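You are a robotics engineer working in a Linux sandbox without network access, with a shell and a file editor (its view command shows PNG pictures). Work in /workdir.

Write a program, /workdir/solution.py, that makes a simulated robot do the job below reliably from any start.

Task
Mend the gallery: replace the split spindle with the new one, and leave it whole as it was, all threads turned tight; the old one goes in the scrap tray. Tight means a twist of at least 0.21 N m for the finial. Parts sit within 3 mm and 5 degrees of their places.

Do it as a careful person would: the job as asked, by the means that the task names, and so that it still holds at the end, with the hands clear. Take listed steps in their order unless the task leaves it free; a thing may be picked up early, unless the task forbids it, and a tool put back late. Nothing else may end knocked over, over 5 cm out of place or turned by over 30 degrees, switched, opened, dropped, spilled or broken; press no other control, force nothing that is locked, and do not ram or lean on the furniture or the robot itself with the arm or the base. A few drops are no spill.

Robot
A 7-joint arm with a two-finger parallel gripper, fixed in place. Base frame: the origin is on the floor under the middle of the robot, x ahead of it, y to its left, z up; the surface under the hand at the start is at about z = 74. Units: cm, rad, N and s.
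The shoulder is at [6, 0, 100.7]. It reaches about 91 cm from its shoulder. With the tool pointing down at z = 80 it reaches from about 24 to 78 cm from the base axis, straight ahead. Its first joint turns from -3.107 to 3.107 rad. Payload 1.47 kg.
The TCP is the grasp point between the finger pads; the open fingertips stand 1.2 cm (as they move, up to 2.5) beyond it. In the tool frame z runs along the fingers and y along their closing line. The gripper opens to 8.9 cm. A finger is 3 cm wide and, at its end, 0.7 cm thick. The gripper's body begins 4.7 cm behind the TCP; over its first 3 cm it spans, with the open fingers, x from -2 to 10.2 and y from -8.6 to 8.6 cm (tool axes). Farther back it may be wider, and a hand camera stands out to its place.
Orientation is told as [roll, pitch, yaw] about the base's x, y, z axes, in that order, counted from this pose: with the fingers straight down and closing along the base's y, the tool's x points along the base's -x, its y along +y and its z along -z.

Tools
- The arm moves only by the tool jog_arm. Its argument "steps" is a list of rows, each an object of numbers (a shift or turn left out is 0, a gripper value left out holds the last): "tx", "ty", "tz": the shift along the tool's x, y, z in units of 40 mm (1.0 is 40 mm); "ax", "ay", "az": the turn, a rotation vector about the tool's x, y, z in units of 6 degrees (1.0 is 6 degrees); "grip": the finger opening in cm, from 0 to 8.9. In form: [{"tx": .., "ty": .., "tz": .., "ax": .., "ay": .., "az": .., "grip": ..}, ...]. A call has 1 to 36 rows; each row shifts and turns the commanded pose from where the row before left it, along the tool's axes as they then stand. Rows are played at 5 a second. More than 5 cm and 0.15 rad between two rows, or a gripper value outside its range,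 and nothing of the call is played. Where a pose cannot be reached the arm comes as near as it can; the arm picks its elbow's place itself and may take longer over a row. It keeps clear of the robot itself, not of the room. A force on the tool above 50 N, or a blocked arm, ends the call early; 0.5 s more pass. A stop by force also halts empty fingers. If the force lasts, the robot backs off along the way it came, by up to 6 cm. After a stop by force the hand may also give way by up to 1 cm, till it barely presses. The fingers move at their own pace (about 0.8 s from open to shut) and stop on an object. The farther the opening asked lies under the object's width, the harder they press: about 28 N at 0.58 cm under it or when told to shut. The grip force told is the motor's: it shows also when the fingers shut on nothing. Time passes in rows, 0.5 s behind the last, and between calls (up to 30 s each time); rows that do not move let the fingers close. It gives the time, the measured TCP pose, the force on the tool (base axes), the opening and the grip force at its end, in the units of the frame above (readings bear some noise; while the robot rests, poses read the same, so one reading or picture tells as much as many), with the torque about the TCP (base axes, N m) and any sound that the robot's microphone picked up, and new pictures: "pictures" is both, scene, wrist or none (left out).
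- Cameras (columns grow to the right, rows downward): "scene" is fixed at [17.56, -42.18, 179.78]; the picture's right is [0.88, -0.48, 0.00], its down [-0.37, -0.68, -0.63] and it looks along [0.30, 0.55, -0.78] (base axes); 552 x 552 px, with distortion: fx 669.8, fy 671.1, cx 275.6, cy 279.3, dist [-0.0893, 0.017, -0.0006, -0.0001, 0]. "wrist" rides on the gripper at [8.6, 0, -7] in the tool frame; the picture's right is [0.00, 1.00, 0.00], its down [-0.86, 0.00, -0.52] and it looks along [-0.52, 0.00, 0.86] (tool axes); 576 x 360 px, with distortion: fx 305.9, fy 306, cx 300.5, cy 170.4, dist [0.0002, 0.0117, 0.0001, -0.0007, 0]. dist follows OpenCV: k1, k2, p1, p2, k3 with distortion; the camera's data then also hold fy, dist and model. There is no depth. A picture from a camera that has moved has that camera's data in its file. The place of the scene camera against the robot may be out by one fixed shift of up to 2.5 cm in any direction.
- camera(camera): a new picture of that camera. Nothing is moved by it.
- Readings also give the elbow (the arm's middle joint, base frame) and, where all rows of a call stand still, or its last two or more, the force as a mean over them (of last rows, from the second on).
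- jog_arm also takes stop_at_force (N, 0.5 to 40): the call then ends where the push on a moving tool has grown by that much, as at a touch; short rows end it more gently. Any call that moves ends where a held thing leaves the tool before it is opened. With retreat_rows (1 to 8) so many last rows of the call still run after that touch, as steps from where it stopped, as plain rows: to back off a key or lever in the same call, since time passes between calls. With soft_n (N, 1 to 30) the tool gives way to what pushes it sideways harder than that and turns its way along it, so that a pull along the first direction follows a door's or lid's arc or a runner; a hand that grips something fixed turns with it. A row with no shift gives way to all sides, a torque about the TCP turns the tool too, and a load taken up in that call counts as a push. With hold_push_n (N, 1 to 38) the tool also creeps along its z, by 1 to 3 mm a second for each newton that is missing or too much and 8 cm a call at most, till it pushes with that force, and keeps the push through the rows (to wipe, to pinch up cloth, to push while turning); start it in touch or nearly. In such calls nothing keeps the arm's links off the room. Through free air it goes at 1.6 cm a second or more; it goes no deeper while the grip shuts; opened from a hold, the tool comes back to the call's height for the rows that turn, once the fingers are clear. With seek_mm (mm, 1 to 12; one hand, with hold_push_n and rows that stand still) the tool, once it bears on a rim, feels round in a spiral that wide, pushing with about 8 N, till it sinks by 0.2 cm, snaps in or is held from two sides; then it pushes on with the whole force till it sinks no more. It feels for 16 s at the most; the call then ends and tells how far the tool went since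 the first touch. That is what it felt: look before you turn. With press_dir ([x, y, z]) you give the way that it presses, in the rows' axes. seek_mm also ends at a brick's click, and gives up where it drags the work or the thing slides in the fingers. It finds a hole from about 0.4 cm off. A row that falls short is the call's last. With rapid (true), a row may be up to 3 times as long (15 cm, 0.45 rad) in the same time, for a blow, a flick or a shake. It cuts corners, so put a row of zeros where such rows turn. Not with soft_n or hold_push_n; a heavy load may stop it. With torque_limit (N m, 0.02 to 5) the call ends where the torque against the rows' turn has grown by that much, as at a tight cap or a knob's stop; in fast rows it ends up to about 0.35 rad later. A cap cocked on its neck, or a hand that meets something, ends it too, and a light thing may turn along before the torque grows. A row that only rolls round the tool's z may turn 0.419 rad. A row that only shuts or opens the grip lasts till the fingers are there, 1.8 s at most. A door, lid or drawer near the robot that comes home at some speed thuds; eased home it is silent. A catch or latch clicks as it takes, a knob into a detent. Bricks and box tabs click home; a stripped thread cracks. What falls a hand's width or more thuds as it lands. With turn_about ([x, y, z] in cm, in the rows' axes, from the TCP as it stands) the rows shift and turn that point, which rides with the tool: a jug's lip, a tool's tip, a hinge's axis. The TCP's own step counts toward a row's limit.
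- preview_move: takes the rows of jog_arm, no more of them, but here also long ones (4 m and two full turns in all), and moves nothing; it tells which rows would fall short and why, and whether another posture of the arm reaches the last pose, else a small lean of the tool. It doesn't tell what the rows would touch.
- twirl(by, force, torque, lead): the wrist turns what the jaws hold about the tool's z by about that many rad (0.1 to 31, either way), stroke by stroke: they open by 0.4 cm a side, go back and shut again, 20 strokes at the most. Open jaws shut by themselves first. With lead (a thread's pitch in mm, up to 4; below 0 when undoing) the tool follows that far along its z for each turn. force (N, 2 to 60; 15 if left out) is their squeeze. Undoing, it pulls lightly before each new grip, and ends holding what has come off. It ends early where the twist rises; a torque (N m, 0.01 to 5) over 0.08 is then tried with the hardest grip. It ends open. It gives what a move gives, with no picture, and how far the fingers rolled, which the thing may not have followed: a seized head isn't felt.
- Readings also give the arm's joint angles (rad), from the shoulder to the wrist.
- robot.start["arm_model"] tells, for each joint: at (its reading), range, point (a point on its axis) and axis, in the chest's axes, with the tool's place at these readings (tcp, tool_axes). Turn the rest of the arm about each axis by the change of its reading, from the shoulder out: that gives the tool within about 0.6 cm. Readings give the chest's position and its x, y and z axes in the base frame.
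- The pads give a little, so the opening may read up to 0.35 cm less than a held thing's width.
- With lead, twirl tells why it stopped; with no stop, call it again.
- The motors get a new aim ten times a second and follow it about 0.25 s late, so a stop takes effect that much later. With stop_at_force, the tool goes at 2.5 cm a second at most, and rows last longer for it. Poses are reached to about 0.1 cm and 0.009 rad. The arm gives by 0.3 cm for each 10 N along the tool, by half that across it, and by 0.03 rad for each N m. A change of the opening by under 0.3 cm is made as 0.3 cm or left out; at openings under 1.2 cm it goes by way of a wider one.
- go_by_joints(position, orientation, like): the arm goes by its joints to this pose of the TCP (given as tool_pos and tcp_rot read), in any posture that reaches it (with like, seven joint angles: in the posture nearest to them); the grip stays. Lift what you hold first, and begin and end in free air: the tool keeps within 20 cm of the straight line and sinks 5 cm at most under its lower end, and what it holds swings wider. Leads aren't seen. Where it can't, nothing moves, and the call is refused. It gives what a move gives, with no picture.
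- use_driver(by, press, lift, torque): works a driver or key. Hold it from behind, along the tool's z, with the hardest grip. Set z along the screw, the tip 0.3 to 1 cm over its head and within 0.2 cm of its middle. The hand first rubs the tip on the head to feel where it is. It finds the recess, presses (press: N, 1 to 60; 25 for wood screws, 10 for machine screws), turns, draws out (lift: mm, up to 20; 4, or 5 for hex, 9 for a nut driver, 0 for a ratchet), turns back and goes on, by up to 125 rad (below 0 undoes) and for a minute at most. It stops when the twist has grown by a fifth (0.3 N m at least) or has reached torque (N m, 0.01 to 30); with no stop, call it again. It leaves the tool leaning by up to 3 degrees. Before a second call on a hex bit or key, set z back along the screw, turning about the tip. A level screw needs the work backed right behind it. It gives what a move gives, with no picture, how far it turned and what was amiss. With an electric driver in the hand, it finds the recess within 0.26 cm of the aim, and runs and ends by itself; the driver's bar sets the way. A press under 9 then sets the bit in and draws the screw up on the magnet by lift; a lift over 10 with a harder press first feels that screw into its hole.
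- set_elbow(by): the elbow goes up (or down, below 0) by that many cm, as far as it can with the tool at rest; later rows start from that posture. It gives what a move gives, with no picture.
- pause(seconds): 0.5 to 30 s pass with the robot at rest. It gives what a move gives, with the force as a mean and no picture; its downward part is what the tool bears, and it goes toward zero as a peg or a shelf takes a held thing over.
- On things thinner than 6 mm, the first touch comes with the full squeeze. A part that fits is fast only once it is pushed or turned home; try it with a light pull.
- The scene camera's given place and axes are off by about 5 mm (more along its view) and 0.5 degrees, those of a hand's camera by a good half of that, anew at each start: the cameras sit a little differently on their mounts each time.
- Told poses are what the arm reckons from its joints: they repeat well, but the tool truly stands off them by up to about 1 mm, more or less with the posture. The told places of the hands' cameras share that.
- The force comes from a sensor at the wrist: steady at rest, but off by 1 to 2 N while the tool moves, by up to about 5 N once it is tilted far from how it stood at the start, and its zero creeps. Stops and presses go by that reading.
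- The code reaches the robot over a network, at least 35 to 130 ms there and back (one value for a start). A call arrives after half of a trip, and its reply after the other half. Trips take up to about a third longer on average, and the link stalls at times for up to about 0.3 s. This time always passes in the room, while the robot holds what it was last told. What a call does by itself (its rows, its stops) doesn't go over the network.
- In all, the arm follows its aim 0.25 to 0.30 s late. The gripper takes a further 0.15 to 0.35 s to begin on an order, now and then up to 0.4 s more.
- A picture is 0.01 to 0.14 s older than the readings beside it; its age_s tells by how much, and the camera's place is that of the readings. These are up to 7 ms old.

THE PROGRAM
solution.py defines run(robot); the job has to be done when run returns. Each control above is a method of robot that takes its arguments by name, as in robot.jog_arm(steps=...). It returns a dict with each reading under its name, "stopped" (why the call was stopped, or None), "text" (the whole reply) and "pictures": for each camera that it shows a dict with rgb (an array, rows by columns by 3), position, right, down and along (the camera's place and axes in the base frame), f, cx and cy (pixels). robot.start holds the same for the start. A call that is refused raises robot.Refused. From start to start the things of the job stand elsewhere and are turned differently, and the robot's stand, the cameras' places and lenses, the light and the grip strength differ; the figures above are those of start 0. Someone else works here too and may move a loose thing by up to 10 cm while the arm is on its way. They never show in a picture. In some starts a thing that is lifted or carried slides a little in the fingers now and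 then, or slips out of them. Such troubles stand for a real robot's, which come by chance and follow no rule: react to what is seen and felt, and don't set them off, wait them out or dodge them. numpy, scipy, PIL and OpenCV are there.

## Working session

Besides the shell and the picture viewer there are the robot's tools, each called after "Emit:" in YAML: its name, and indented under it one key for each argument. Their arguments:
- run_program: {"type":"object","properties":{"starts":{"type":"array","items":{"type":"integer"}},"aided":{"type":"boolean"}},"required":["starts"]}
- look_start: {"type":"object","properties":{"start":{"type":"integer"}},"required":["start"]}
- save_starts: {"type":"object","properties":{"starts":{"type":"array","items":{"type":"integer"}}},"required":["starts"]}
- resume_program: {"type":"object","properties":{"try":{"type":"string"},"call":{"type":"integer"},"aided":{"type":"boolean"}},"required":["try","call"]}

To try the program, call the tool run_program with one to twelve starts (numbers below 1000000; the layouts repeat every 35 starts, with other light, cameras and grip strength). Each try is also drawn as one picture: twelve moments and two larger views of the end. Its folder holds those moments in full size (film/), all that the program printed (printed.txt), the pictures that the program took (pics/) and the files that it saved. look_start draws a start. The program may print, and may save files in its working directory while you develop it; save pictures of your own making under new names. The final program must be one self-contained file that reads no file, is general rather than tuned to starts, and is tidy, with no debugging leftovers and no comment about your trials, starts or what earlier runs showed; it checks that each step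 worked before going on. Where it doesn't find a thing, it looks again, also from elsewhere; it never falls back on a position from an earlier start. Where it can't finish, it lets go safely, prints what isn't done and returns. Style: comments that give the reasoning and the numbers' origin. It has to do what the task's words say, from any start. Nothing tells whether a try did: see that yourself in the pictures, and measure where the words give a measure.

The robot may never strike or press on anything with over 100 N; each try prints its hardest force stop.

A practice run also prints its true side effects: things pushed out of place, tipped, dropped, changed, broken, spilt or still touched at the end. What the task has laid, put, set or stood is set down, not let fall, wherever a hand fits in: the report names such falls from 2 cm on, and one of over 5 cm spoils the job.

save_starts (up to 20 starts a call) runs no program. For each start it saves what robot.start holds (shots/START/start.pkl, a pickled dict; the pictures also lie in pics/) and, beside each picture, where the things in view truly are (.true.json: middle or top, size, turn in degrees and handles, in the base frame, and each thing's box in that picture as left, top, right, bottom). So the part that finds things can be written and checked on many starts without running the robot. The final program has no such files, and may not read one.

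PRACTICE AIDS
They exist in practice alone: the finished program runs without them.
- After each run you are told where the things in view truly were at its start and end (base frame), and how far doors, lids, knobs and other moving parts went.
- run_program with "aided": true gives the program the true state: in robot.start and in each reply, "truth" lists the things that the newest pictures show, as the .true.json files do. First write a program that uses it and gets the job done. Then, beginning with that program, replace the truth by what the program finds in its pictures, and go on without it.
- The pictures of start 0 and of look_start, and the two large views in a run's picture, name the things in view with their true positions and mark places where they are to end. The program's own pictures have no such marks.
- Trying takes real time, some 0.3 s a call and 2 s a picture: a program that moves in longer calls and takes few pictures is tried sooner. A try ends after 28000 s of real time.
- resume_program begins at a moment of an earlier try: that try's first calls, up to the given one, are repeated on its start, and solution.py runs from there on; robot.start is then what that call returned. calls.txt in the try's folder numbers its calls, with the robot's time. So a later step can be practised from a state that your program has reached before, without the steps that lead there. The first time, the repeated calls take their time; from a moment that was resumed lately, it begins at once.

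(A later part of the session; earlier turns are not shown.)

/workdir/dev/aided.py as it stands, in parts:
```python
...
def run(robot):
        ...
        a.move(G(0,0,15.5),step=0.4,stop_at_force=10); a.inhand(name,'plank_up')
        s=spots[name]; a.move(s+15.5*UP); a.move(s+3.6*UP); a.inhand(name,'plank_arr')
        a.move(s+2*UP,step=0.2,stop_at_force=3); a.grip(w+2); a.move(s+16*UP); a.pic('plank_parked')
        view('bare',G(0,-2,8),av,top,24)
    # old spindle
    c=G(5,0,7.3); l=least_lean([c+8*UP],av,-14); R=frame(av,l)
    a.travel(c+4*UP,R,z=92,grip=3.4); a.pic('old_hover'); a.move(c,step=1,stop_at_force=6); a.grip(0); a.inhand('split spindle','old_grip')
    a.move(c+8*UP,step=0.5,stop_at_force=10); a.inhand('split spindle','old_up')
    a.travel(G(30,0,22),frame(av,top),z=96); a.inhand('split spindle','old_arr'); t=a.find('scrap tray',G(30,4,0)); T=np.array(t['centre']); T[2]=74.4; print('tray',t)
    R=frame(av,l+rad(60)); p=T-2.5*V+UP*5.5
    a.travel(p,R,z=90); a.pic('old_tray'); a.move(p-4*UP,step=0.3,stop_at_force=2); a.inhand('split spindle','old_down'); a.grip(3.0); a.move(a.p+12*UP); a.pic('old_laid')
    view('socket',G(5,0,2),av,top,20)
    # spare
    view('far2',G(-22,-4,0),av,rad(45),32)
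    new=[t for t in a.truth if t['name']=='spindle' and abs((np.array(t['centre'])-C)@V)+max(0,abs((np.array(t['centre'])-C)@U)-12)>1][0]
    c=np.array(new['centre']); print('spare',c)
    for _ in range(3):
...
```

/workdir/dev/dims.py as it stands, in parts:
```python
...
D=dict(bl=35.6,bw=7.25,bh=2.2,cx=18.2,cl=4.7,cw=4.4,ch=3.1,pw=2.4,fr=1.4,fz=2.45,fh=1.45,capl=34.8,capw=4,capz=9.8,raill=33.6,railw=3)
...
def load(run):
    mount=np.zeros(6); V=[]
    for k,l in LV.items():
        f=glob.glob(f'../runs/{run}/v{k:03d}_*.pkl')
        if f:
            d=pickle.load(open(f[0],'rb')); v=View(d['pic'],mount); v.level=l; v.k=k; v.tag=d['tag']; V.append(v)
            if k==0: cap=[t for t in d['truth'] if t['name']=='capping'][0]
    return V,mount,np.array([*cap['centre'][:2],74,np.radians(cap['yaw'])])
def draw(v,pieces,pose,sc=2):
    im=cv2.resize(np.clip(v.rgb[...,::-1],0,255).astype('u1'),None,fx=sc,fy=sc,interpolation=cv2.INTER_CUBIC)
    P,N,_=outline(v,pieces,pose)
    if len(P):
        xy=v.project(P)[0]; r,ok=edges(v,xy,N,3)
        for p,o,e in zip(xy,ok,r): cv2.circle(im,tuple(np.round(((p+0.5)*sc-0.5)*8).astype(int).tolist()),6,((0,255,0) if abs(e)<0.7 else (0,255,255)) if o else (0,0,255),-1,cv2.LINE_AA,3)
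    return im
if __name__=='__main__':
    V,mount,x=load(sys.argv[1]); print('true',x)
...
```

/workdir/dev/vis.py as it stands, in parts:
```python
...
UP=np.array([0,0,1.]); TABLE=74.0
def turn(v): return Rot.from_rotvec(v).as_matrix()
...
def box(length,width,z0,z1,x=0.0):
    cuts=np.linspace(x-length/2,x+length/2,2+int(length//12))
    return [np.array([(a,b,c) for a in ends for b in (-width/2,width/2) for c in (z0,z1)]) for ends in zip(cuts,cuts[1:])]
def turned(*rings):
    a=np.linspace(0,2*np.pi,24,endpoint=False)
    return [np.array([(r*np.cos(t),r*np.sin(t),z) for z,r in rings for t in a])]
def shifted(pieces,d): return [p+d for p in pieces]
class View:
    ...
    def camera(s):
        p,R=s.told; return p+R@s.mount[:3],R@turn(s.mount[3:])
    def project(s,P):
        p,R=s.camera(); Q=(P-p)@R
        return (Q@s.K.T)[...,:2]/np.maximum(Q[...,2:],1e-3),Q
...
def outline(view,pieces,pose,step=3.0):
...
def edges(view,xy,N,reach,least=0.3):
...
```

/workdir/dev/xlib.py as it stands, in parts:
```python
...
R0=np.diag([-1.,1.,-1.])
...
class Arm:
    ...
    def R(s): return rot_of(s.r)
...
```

View /tmp/m.png

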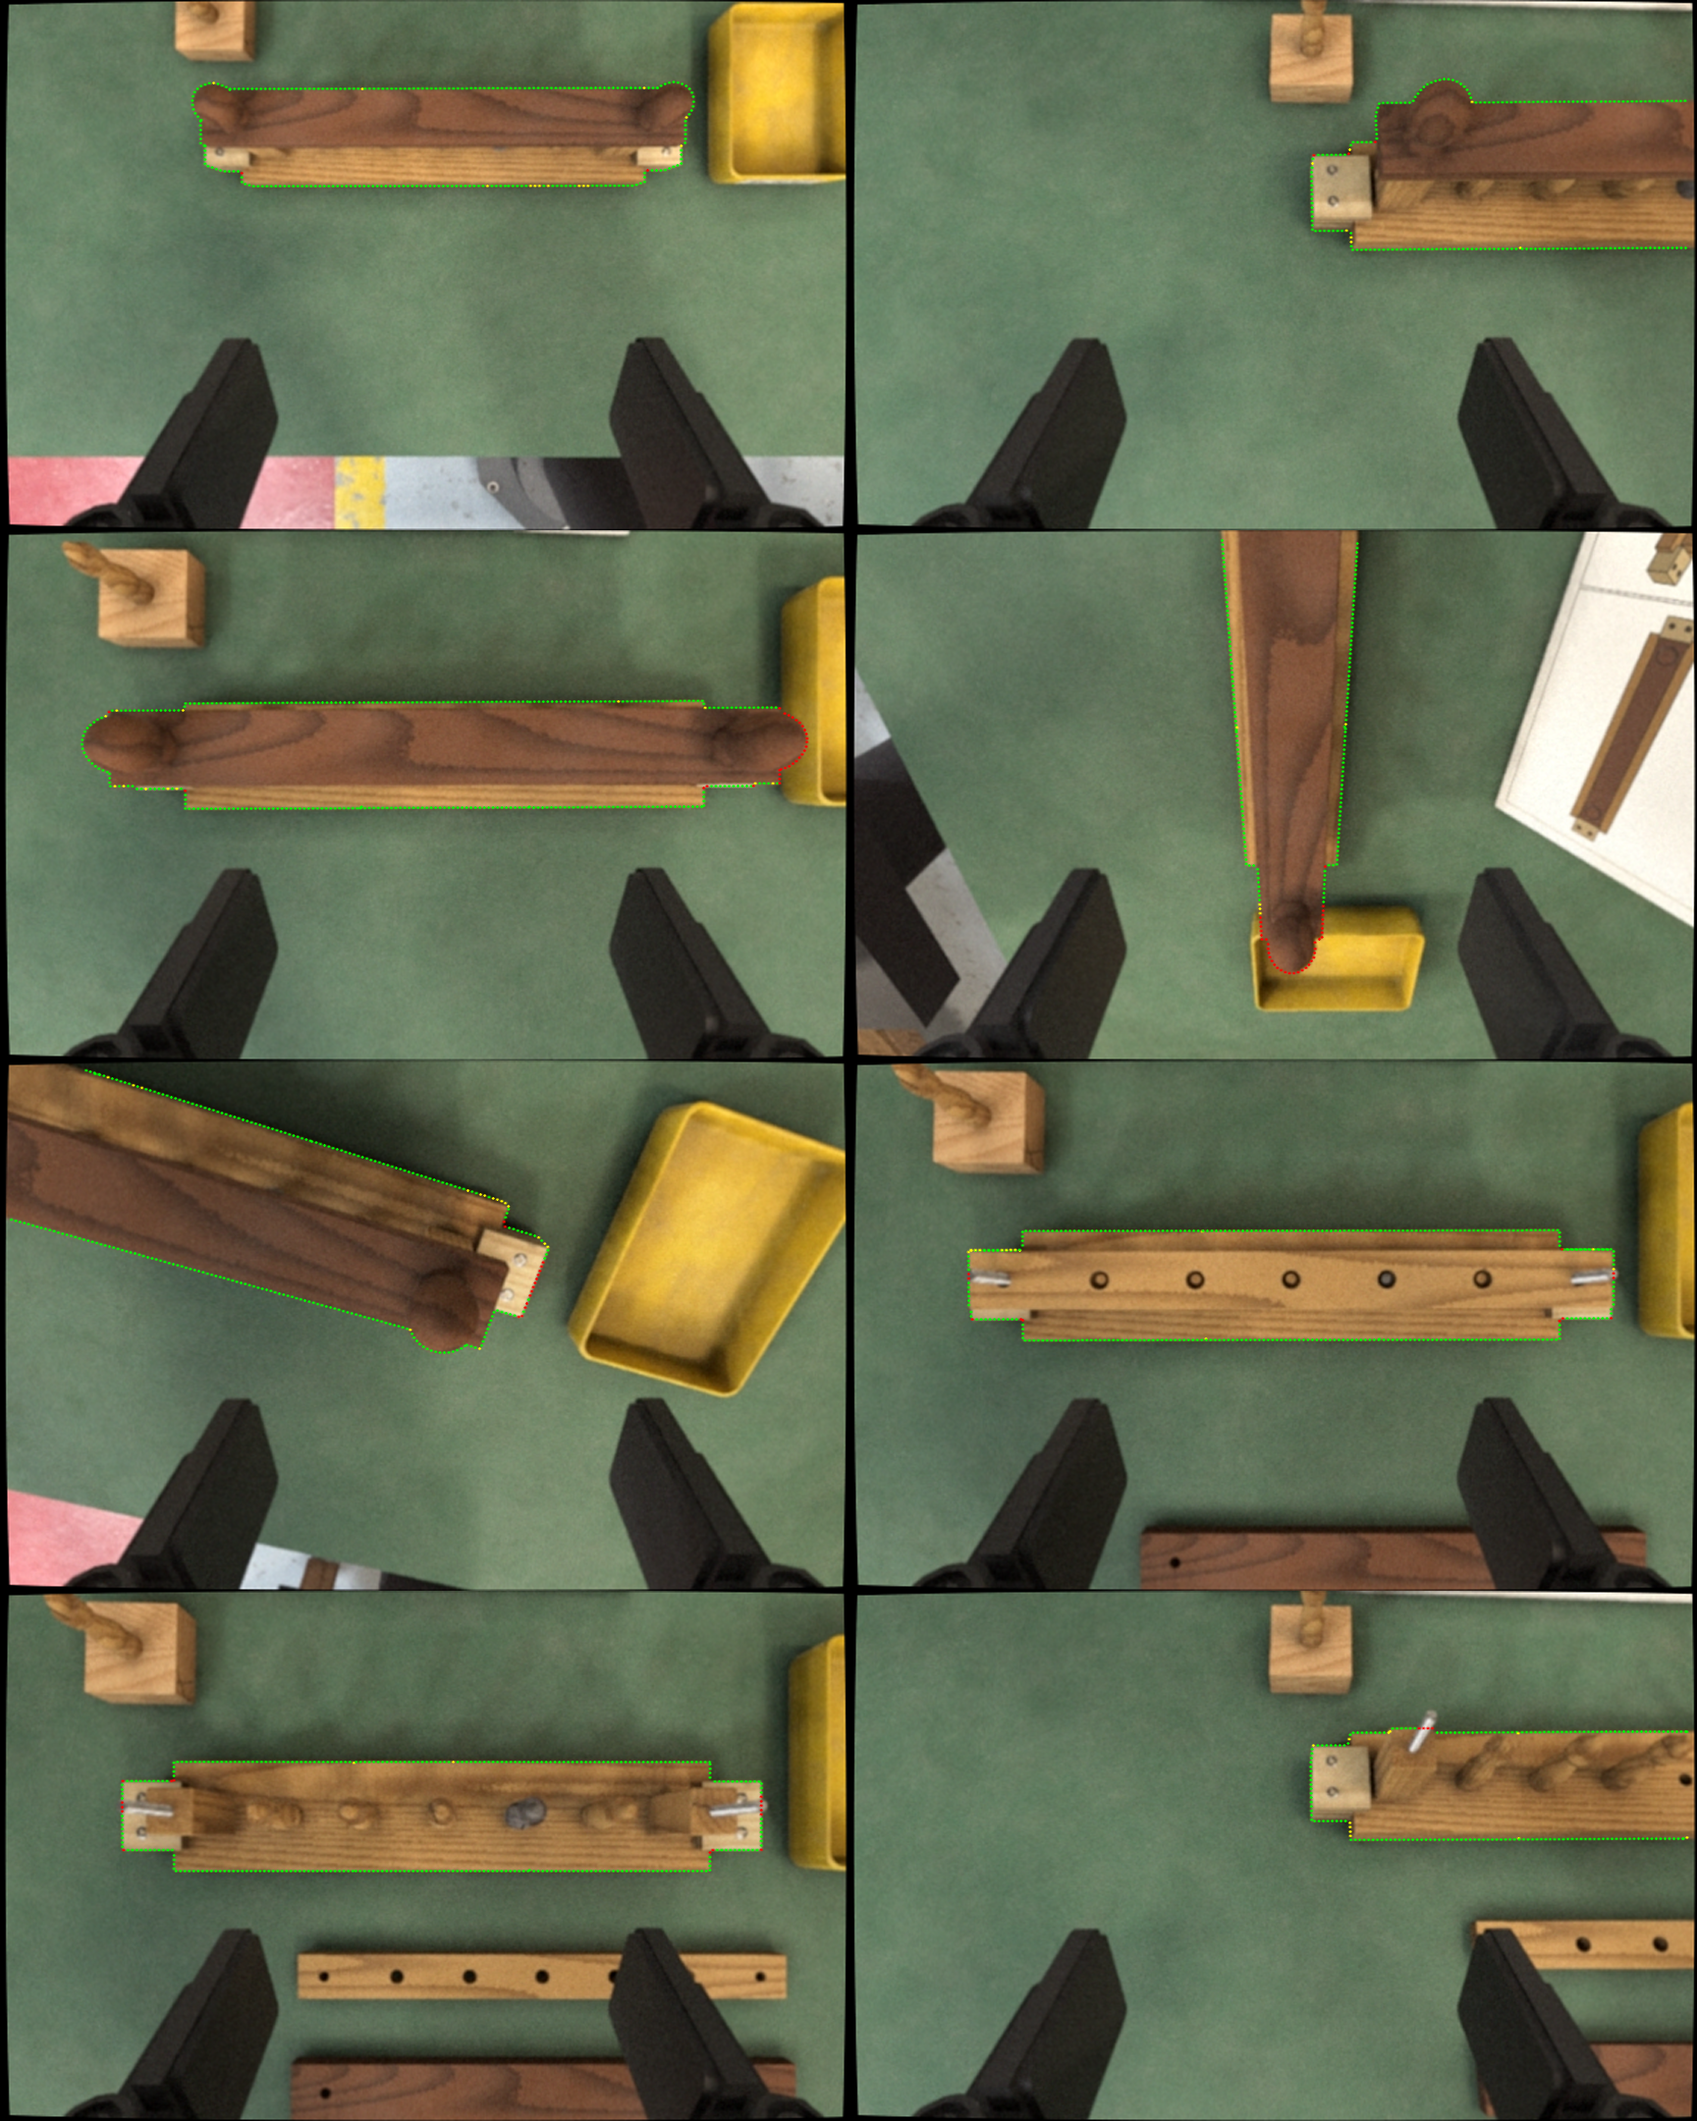

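```bash
cd /workdir/dev; cat > dims2.py <<'E'
import pickle,glob,sys
from vis import *
from dims import draw
np.set_printoptions(precision=3,suppress=True,linewidth=200)
M={'9':[0.032,-0.143,-0.112,-0.131,-0.01,0.016],'23':[0.084,0.024,-0.379,-0.023,0.033,0.163],'17':[0.183,0.282,-0.318,-0.386,0.029,0.226],'2':[0.026,-0.099,-0.058,0.134,0.114,-0.119]}
def get(s,k):
    m=np.array(M[s]); m[3:]=np.radians(m[3:]); d=pickle.load(open(glob.glob(f'../runs/011_start{s}/v{k:03d}_*.pkl')[0],'rb')); v=View(d['pic'],m); v.d=d; return v
def fitd(V,model,D,free,x,reaches=(14,8,5,3,3)):
    for reach in reaches:
        A,b=[],[]
        for v in V:
            pose=(x[:3],turn(UP*x[3])); P,N,_=outline(v,model(D),pose,2)
            if not len(P): continue
            xy,Q=v.project(P); r,ok=edges(v,xy,N,reach)
            g=np.column_stack([N*np.diag(v.K)[:2],-np.sum(N*(xy-v.K[:2,2]),1)])/Q[:,2:]; gw=g@v.camera()[1].T
            J=[gw[:,:2],np.cross(P-x[:3],gw)[:,2:]]
            for n in free:
                P2,N2,_=outline(v,model({**D,n:D[n]+0.05}),pose,0.5); xy2=v.project(P2)[0]
                j=(np.linalg.norm(xy[:,None]-xy2,axis=2)+3*np.linalg.norm(N[:,None]-N2,axis=2)).argmin(1); J.append(np.clip(np.sum((xy2[j]-xy)*N,1)/0.05,-40,40)[:,None])
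            w=ok/np.sqrt(1+(r/(reach/3))**2); A.append(np.hstack(J)*w[:,None]); b.append(r*w)
        A=np.vstack(A); b=np.hstack(b); dx=np.linalg.solve(A.T@A+np.eye(A.shape[1])*30,A.T@b)
        x[[0,1,3]]+=dx[:3]
        for n,e in zip(free,dx[3:]): D[n]+=e
    print(x[:2],np.degrees(x[3]),{n:round(float(D[n]),2) for n in free},'rms',np.sqrt(np.mean(b[b!=0]**2)))
def crop(v,pieces,pose,half=50,sc=4):
    im=draw(v,pieces,pose,sc); c=v.project(np.vstack(pieces).mean(0)@pose[1].T+pose[0])[0]
    return cv2.getRectSubPix(im,(2*half*sc,2*half*sc),tuple(map(float,c*sc)))
def spindle(): return turned((0,0.3),(0.15,0.4),(1.6,0.4))+turned((1.6,0.78),(2.3,0.78))+turned((2.3,0.6),(2.8,0.6))+turned((2.7,0.6),(3.1,0.82),(3.5,0.88),(4.1,0.82),(5.6,0.53))+turned((5.6,0.65),(6.0,0.65))+turned((6.1,0.78),(6.8,0.78))+turned((6.8,0.42),(7.3,0.42),(7.8,0.22))
def block(d): return box(d['l'],d['w'],0,d['h'])+shifted(spindle(),[0,0,0.8])
def tray(d):
    c=d['c']; return [np.array([(sx*(d['l']/2-a-t),sy*(d['w']/2-b-t),z) for sx in (-1,1) for sy in (-1,1) for a,b in ((0,c),(c*.3,c*.3),(c,0)) for z,t in ((0,d['t']),(d['h'],0))])]
def finial(d): return turned((0,d['f']),(d['fz'],d['f']))+turned((0.5,0.8),(1.2,0.8))+turned((1.1,d['r0']),(1.7,d['r1']),(2.5,d['r2']),(3.1,d['r3']),(3.6,d['r4']),(3.9,d['r5']))
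if __name__=='__main__':
  rows=[]
  for s in ('9','23'):
    V=[get(s,k) for k in (0,1,2,4,17,22,31,32,33)]
    sp=[t for t in V[-1].d['truth'] if t['name']=='spindle' and t['centre'][2]==78.7][0]; print(sp,[t for t in V[-1].d['truth'] if 'block' in t['name']])
    x=np.array([*sp['centre'][:2],74,np.radians(sp['yaw'])]); D=dict(l=5.4,w=5.4,h=2.4); fitd(V,block,D,list(D),x)
    rows.append(np.hstack([crop(V[i],block(D),(x[:3],turn(UP*x[3])),54) for i in (2,3,6,8)]))
    V=[get(s,k) for k in (0,3,5,6,26,27,29)]
    t=[t for t in V[0].d['truth'] if t['name']=='scrap tray'][0]; print(t)
    x=np.array([*t.get('centre',t.get('top'))[:2],74,np.radians(t['yaw'])]); D=dict(l=11,w=15,h=3.5,c=1,t=0.3); fitd(V,tray,D,list(D),x)
    V=[get(s,k) for k in (8,25,51,52)]
    t=min([t for t in V[0].d['truth'] if t['name']=='finial'],key=lambda t:t['centre'][2]); print(t)
    x=np.array([*t['centre'][:2],74,0.]); D=dict(f=1.15,fz=0.5,r0=0.8,r1=1.2,r2=1.4,r3=1.25,r4=0.8,r5=0.3); fitd(V,finial,D,list(D),x)
    rows.append(np.hstack([crop(V[i],finial(D),(x[:3],turn(UP*x[3])),36,6) for i in range(4)]))
  cv2.imwrite('/tmp/m.png',np.vstack(rows))
E
python3 dims2.py
```

```text
{'name': 'spindle', 'centre': [69.1, 51.5, 78.7], 'size': [1.8, 1.8, 7.8], 'yaw': -96.0, 'tilt': 0, 'foot_top_z': [74.8, 82.6]} [{'name': 'spindle block', 'centre': [69.1, 51.5, 75.2], 'size': [6.0, 6.0, 2.4], 'yaw': -91.0, 'tilt': 0, 'foot_top_z': [74.0, 76.4]}]
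[69.1  51.51] -91.07165769909344 {'l': 6.01, 'w': 6.02, 'h': 2.34} rms 0.3212560342838872
{'name': 'scrap tray', 'top': [62.0, 1.0, 74.4], 'size': [10.4, 14.4], 'yaw': -90.0}
[62.011  0.954] -89.97641206877661 {'l': 11.03, 'w': 15.02, 'h': 3.43, 'c': 0.83, 't': 0.17} rms 0.3722085396284179
{'name': 'finial', 'centre': [32.1, 31.0, 75.9], 'size': [2.8, 2.7, 3.9], 'yaw': -24.0, 'tilt': 0, 'foot_top_z': [74.0, 77.9]}
[32.01  30.915] 3.232373100919438 {'f': 1.21, 'fz': 0.8, 'r0': 0.7, 'r1': 1.42, 'r2': 1.39, 'r3': 1.21, 'r4': 0.87, 'r5': 0.2} rms 0.3785745290214979
{'name': 'spindle', 'centre': [67.9, 58.8, 78.7], 'size': [1.8, 1.8, 7.8], 'yaw': -105.0, 'tilt': 0, 'foot_top_z': [74.8, 82.6]} [{'name': 'spindle block', 'centre': [67.9, 58.8, 75.2], 'size': [6.0, 6.0, 2.4], 'yaw': -100.0, 'tilt': 0, 'foot_top_z': [74.0, 76.4]}]
[67.871 58.868] -99.66199131668934 {'l': 5.98, 'w': 5.97, 'h': 2.35} rms 0.32416146851311844
{'name': 'scrap tray', 'top': [67.0, 1.0, 74.4], 'size': [10.4, 14.4], 'yaw': -90.0}
[67.028  1.059] -89.88479722930906 {'l': 10.98, 'w': 14.95, 'h': 3.48, 'c': 0.76, 't': 0.21} rms 0.3671106493553963
{'name': 'finial', 'centre': [37.0, 30.9, 75.9], 'size': [2.8, 2.7, 3.9], 'yaw': -28.0, 'tilt': 0, 'foot_top_z': [74.0, 77.9]}
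[36.951 30.957] 0.49638459831635123 {'f': 1.21, 'fz': 0.88, 'r0': 0.83, 'r1': 1.4, 'r2': 1.4, 'r3': 1.21, 'r4': 0.87, 'r5': 0.33} rms 0.3169153150282819
```

View /tmp/m.png

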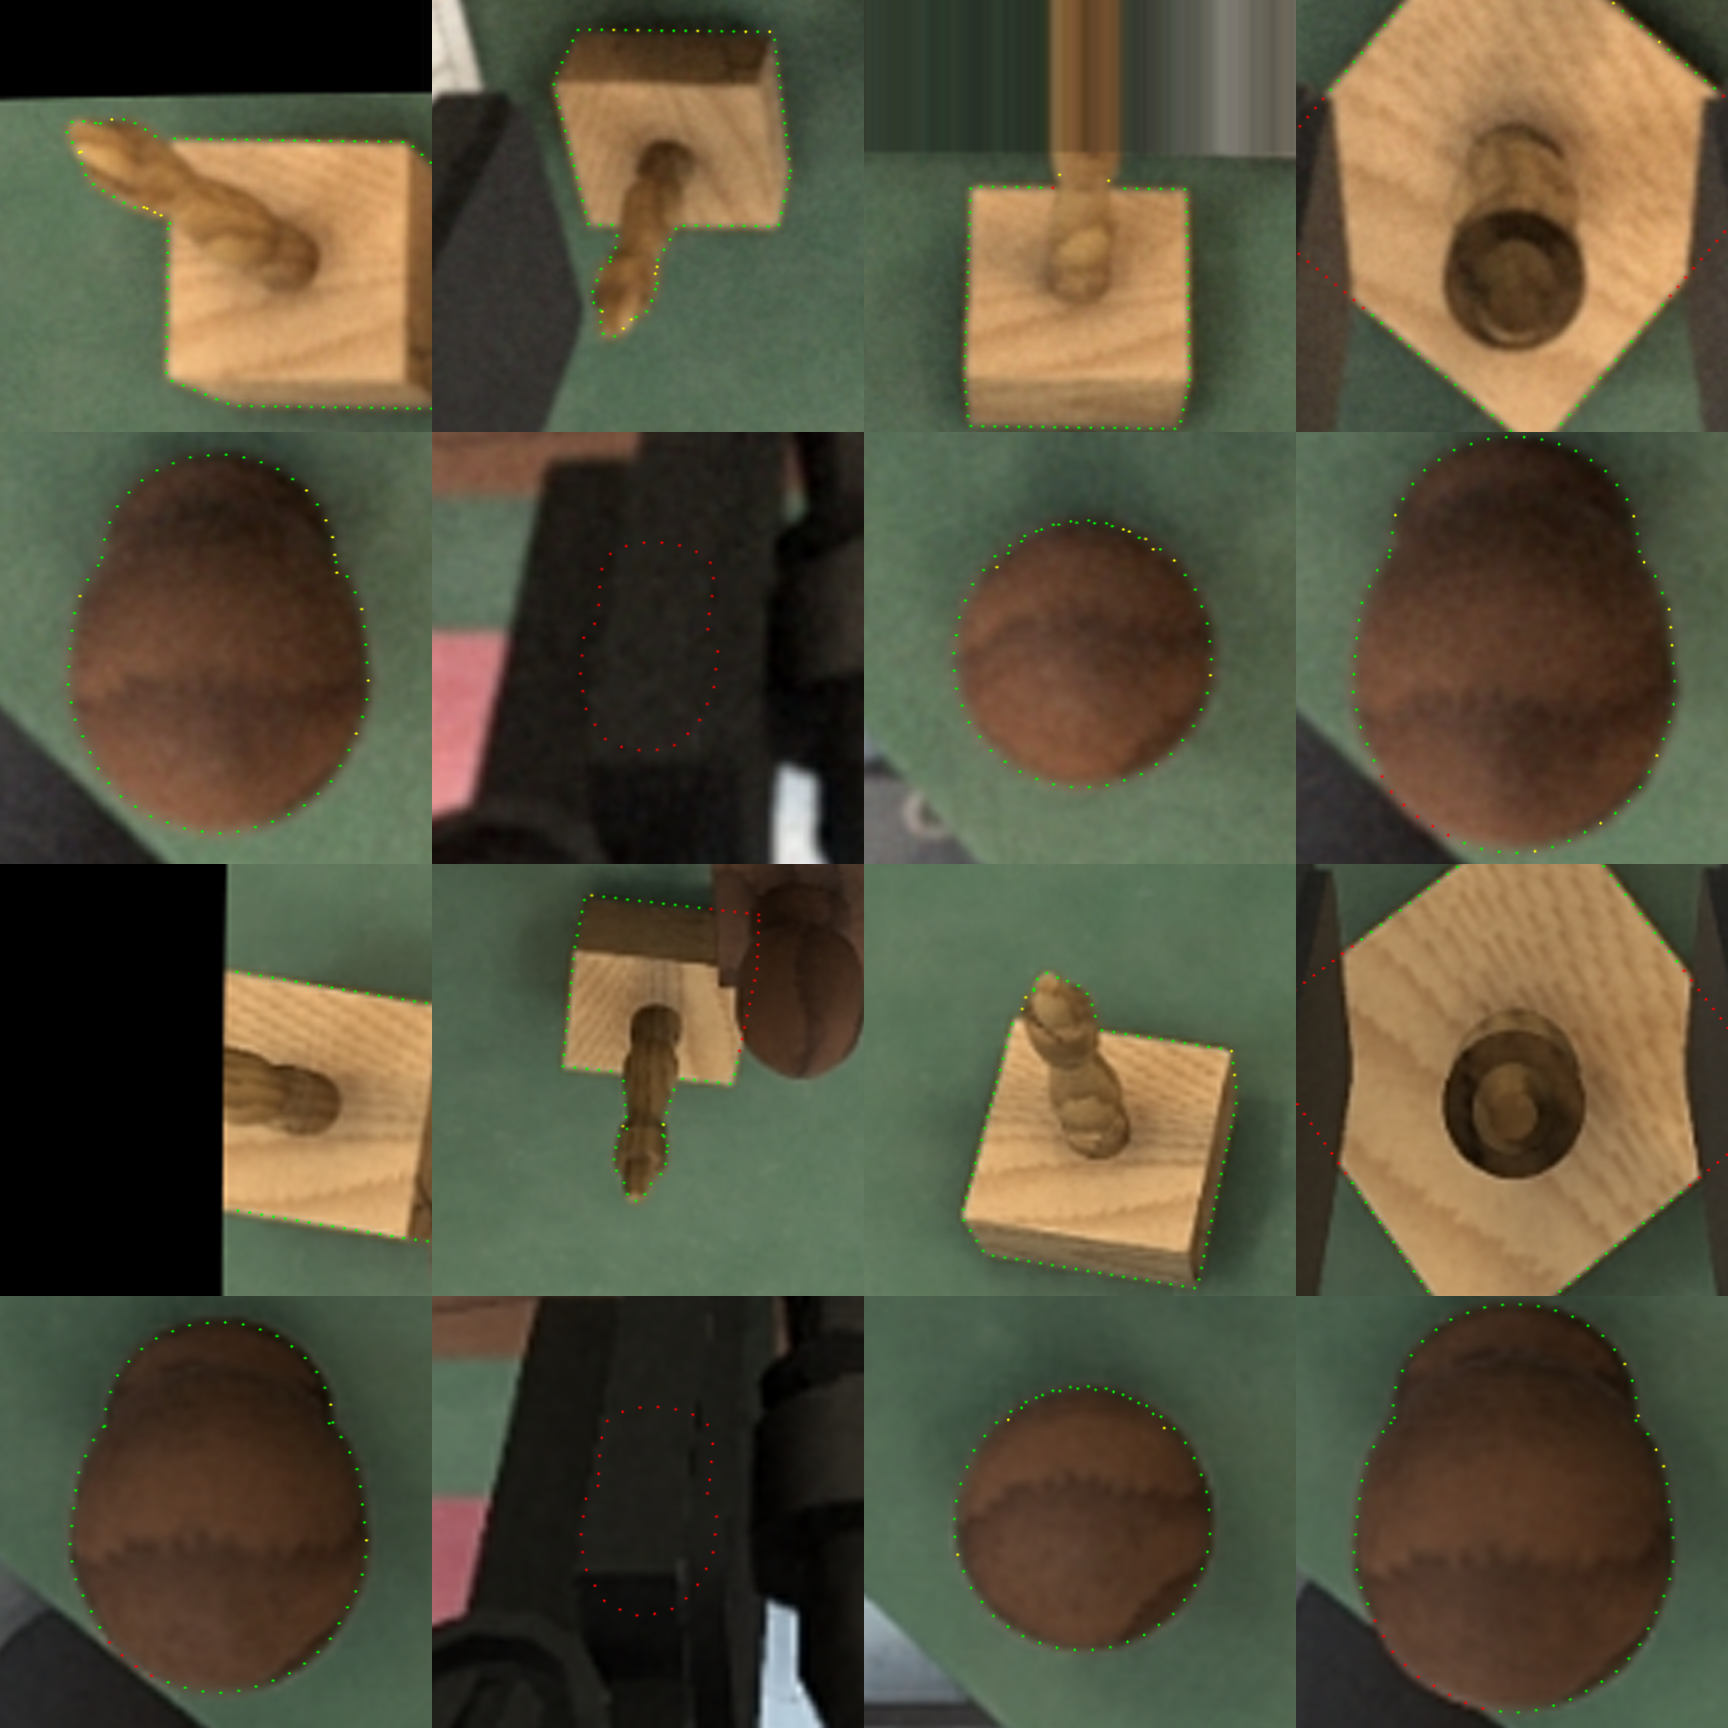

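```bash
cd /workdir; grep -h -i -E "refus" runs/0*/printed.txt | cut -c1-400 | sort | uniq -c | head; grep -h -i -E "reach|short" runs/0*/printed.txt | cut -c1-330 | head -20; grep -h -o -E "stopped in row [0-9]+[^']*" runs/011*/printed.txt | sed 's/[0-9.]\+/N/g' | sort | uniq -c; grep -n preview dev/*.py | head -5
```

```text
      4 Refused: it found no way there; nothing moved
go 857.9 [62.31, 46.6, 87.82] err [-0.46  0.35 -3.25] [ 0.022 -0.025  0.082] F [0.3, -0.7, -0.5] M [0.08, 0.02, 0.02] gap 4.19 0.2 ['out of reach, approached as far as the arm can: row 1 (row 1: the arm is stretched; short ']
     15 stopped in row N: the force on the tool changed by as much as was asked; the commanded po
     39 stopped in row N: the force on the tool changed by as much as was asked; the commanded pos
      5 stopped in row N: the torque grew by the amount asked; the commanded pose is now the meas
```

```bash
cd /workdir; cat > solution.py <<'E'
import numpy as np
from scipy.spatial.transform import Rotation as Rot
UP=np.array([0,0,1.]); R0=np.diag([-1.,1.,-1.]); SH=np.array([6,0,100.7]); rad=np.radians
def heading(a): return np.array([np.cos(a),np.sin(a),0])
def frame(az,lean=0.0):
    d=heading(az); z=-UP*np.cos(lean)+d*np.sin(lean); x=d*np.cos(lean)+UP*np.sin(lean)
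    return np.column_stack([x,np.cross(z,x),z])
def stretch(p,R):
    w=p-24.67*R[:,2]-SH; a=w@R[:,2]; return np.hypot(a,np.linalg.norm(w-a*R[:,2])-7.6)
def run(robot):
    seen=set()
    for az0 in (0.3,-0.5):
      p0=SH*[1,1,0]+55*heading(az0)+94*UP; Ra=frame(az0)
      r=robot.go_by_joints(position=list(map(float,p0)),orientation=list(map(float,Rot.from_matrix(Ra@R0).as_euler('xyz'))),like=[az0,0.3,0,1.6,0,1.2,0])
      for z in (78,92,106):
        for rel in (0,1.2):
          for lean in (0,31,46,60):
            out=[]
            for rr in (18,24,30,36,42,48,54):
                p=SH*[1,1,0]+rr*heading(az0)+z*UP; R=frame(az0+rel,rad(lean))
                t=Ra.T@(p-p0)/4; a=np.degrees(Rot.from_matrix(Ra.T@R).as_rotvec())/6
                q=robot.preview_move(steps=[dict(zip(('tx','ty','tz','ax','ay','az'),map(float,np.r_[t,a])))])
                tx=q['text']; key=''.join(c for c in tx if not c.isdigit() and c not in '-.')
                if key not in seen: seen.add(key); print('NEW',list(q.keys()),tx[:400])
                out.append(f"{stretch(p,R):.0f}{'x' if 'short' in tx and 'no row' not in tx.lower() else '+'}")
            print(az0,z,rel,lean,*out)
E
```

```text
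(no output)
```

Emit:
run_program:
  starts: [0]
  aided: true

```text
start 0: the program ran to its end; ended at 25 s after 338 calls; force stops 0; side effects: none; picture: runs/013_start0/film.png
truly, at the start (base frame, cm): spindle middle [53.0, 41.0, 78.5], turned -90.0 degrees; spindle middle [53.0, 36.0, 78.5], turned -90.0 degrees; spindle middle [53.0, 31.0, 78.5], turned -90.0 degrees; spindle middle [60.9, 51.5, 78.7], turned -111.0 degrees; spindle middle [53.0, 21.0, 78.5], turned -90.0 degrees; top rail middle [53.0, 31.0, 82.0], turned -90.0 degrees; capping middle [53.0, 31.0, 83.2], turned -90.0 degrees; finial middle [53.0, 46.0, 85.7], turned -90.0 degrees; finial middle [53.0, 16.0, 85.7], turned -90.0 degrees; split spindle middle [53.0, 26.0, 78.5], turned -90.0 degrees; scrap tray top [57.0, 1.0, 74.4], turned -90.0 degrees
truly, at the end (base frame, cm): spindle middle [53.0, 41.0, 78.5], turned -90.0 degrees; spindle middle [53.0, 36.0, 78.5], turned -90.0 degrees; spindle middle [53.0, 31.0, 78.5], turned -90.0 degrees; spindle middle [60.9, 51.5, 78.7], turned -111.0 degrees; capping middle [53.0, 31.0, 83.2], turned -90.0 degrees; finial middle [53.0, 46.0, 85.7], turned -90.0 degrees; finial middle [53.0, 16.0, 85.7], turned -90.0 degrees; split spindle middle [53.0, 26.0, 78.5], turned -90.0 degrees; scrap tray top [57.0, 1.0, 74.4], turned -90.0 degrees; scrap tray middle [57.0, 1.0, 75.7], turned -90.0 degrees
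0+ 26+ 32+ 37+ 43+
0.3 78 1.2 46 14+ 17+ 22+ 27+ 32+ 38+ 43+
0.3 78 1.2 60 18+ 20+ 24+ 29+ 33+ 39+ 44+
0.3 92 0 0 19+ 23+ 28+ 33+ 38+ 43+ 49+
NEW ['stopped', 'text', 'would fall short', 'truth', 'pictures'] would fall short: row 1 (row 1: joint 2, 4 at its end (1 is at the shoulder); short by 4.3 cm and 0.07 rad; no clear posture reaches the last pose from here; it does with the tool turned by [0.209, 0.07, 0.14] rad about the base axes)
NEW ['stopped', 'text', 'would fall short', 'truth', 'pictures'] would fall short: row 1 (row 1: joint 2, 4 at its end (1 is at the shoulder); short by 0.5 cm and 0.017 rad; another posture of the arm reaches the last pose)
0.3 92 0 31 9x 10x 14+ 19+ 24+ 30+ 36+
0.3 92 0 46 6x 3x 8x 13+ 19+ 25+ 31+
0.3 92 0 60 8x 3x 6x 11x 17+ 23+ 29+
0.3 92 1.2 0 19+ 23+ 28+ 33+ 38+ 43+ 49+
0.3 92 1.2 31 17+ 20+ 24+ 29+ 34+ 39+ 45+
0.3 92 1.2 46 17+ 19+ 23+ 28+ 33+ 38+ 44+
0.3 92 1.2 60 18+ 20+ 23+ 27+ 32+ 38+ 43+
0.3 106 0 0 32+ 34+ 37+ 41+ 46+ 50+ 55+
0.3 106 0 31 23+ 23+ 25+ 28+ 32+ 37+ 41+
0.3 106 0 46 18x 17+ 18+ 21+ 25+ 30+ 35+
0.3 106 0 60 13x 11x 12+ 15+ 20+ 25+ 31+
0.3 106 1.2 0 32+ 34+ 37+ 41+ 46+ 50+ 55+
0.3 106 1.2 31 28+ 30+ 33+ 36+ 41+ 45+ 50+
0.3 106 1.2 46 26+ 28+ 31+ 34+ 38+ 43+ 48+
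0.3 106 1.2 60 24+ 26+ 28+ 32+ 36+ 41+ 46+
-0.5 78 0 0 11x 17+ 22+ 28+ 34+ 40+ 46+
-0.5 78 0 31 6x 7x 12+ 18+ 23+ 29+ 35+
-0.5 78 0 46 6x 11x 13+ 17+ 22+ 27+ 33+
-0.5 78 0 60 4x 7x 13x 19+ 24+ 28+ 33+
-0.5 78 1.2 0 11x 17+ 22+ 28+ 34+ 40+ 46+
-0.5 78 1.2 31 10x 15+ 20+ 26+ 32+ 37+ 43+
-0.5 78 1.2 46 14+ 17+ 22+ 27+ 32+ 38+ 43+
-0.5 78 1.2 60 18+ 20+ 24+ 29+ 33+ 39+ 44+
-0.5 92 0 0 19+ 23+ 28+ 33+ 38+ 43+ 49+
-0.5 92 0 31 9x 10x 14+ 19+ 24+ 30+ 36+
-0.5 92 0 46 6x 3x 8x 13+ 19+ 25+ 31+
NEW ['stopped', 'text', 'would fall short', 'truth', 'pictures'] would fall short: row 1 (row 1: joint 4 at its end (1 is at the shoulder); short by 12.7 cm and 0.367 rad; no clear posture reaches the last pose from here)
-0.5 92 0 60 8x 3x 6x 11+ 17+ 23+ 29+
-0.5 92 1.2 0 19+ 23+ 28+ 33+ 38+ 43+ 49+
-0.5 92 1.2 31 17+ 20+ 24+ 29+ 34+ 39+ 45+
-0.5 92 1.2 46 17+ 19+ 23+ 28+ 33+ 38+ 44+
-0.5 92 1.2 60 18+ 20+ 23+ 27+ 32+ 38+ 43+
-0.5 106 0 0 32+ 34+ 37+ 41+ 46+ 50+ 55+
-0.5 106 0 31 23+ 23+ 25+ 28+ 32+ 37+ 41+
-0.5 106 0 46 18x 17+ 18+ 21+ 25+ 30+ 35+
-0.5 106 0 60 13x 11x 12+ 15+ 20+ 25+ 31+
-0.5 106 1.2 0 32+ 34+ 37+ 41+ 46+ 50+ 55+
-0.5 106 1.2 31 28+ 30+ 33+ 36+ 41+ 45+ 50+
-0.5 106 1.2 46 26+ 28+ 31+ 34+ 38+ 43+ 48+
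-0.5 106 1.2 60 24+ 26+ 28+ 32+ 36+ 41+ 46+
```

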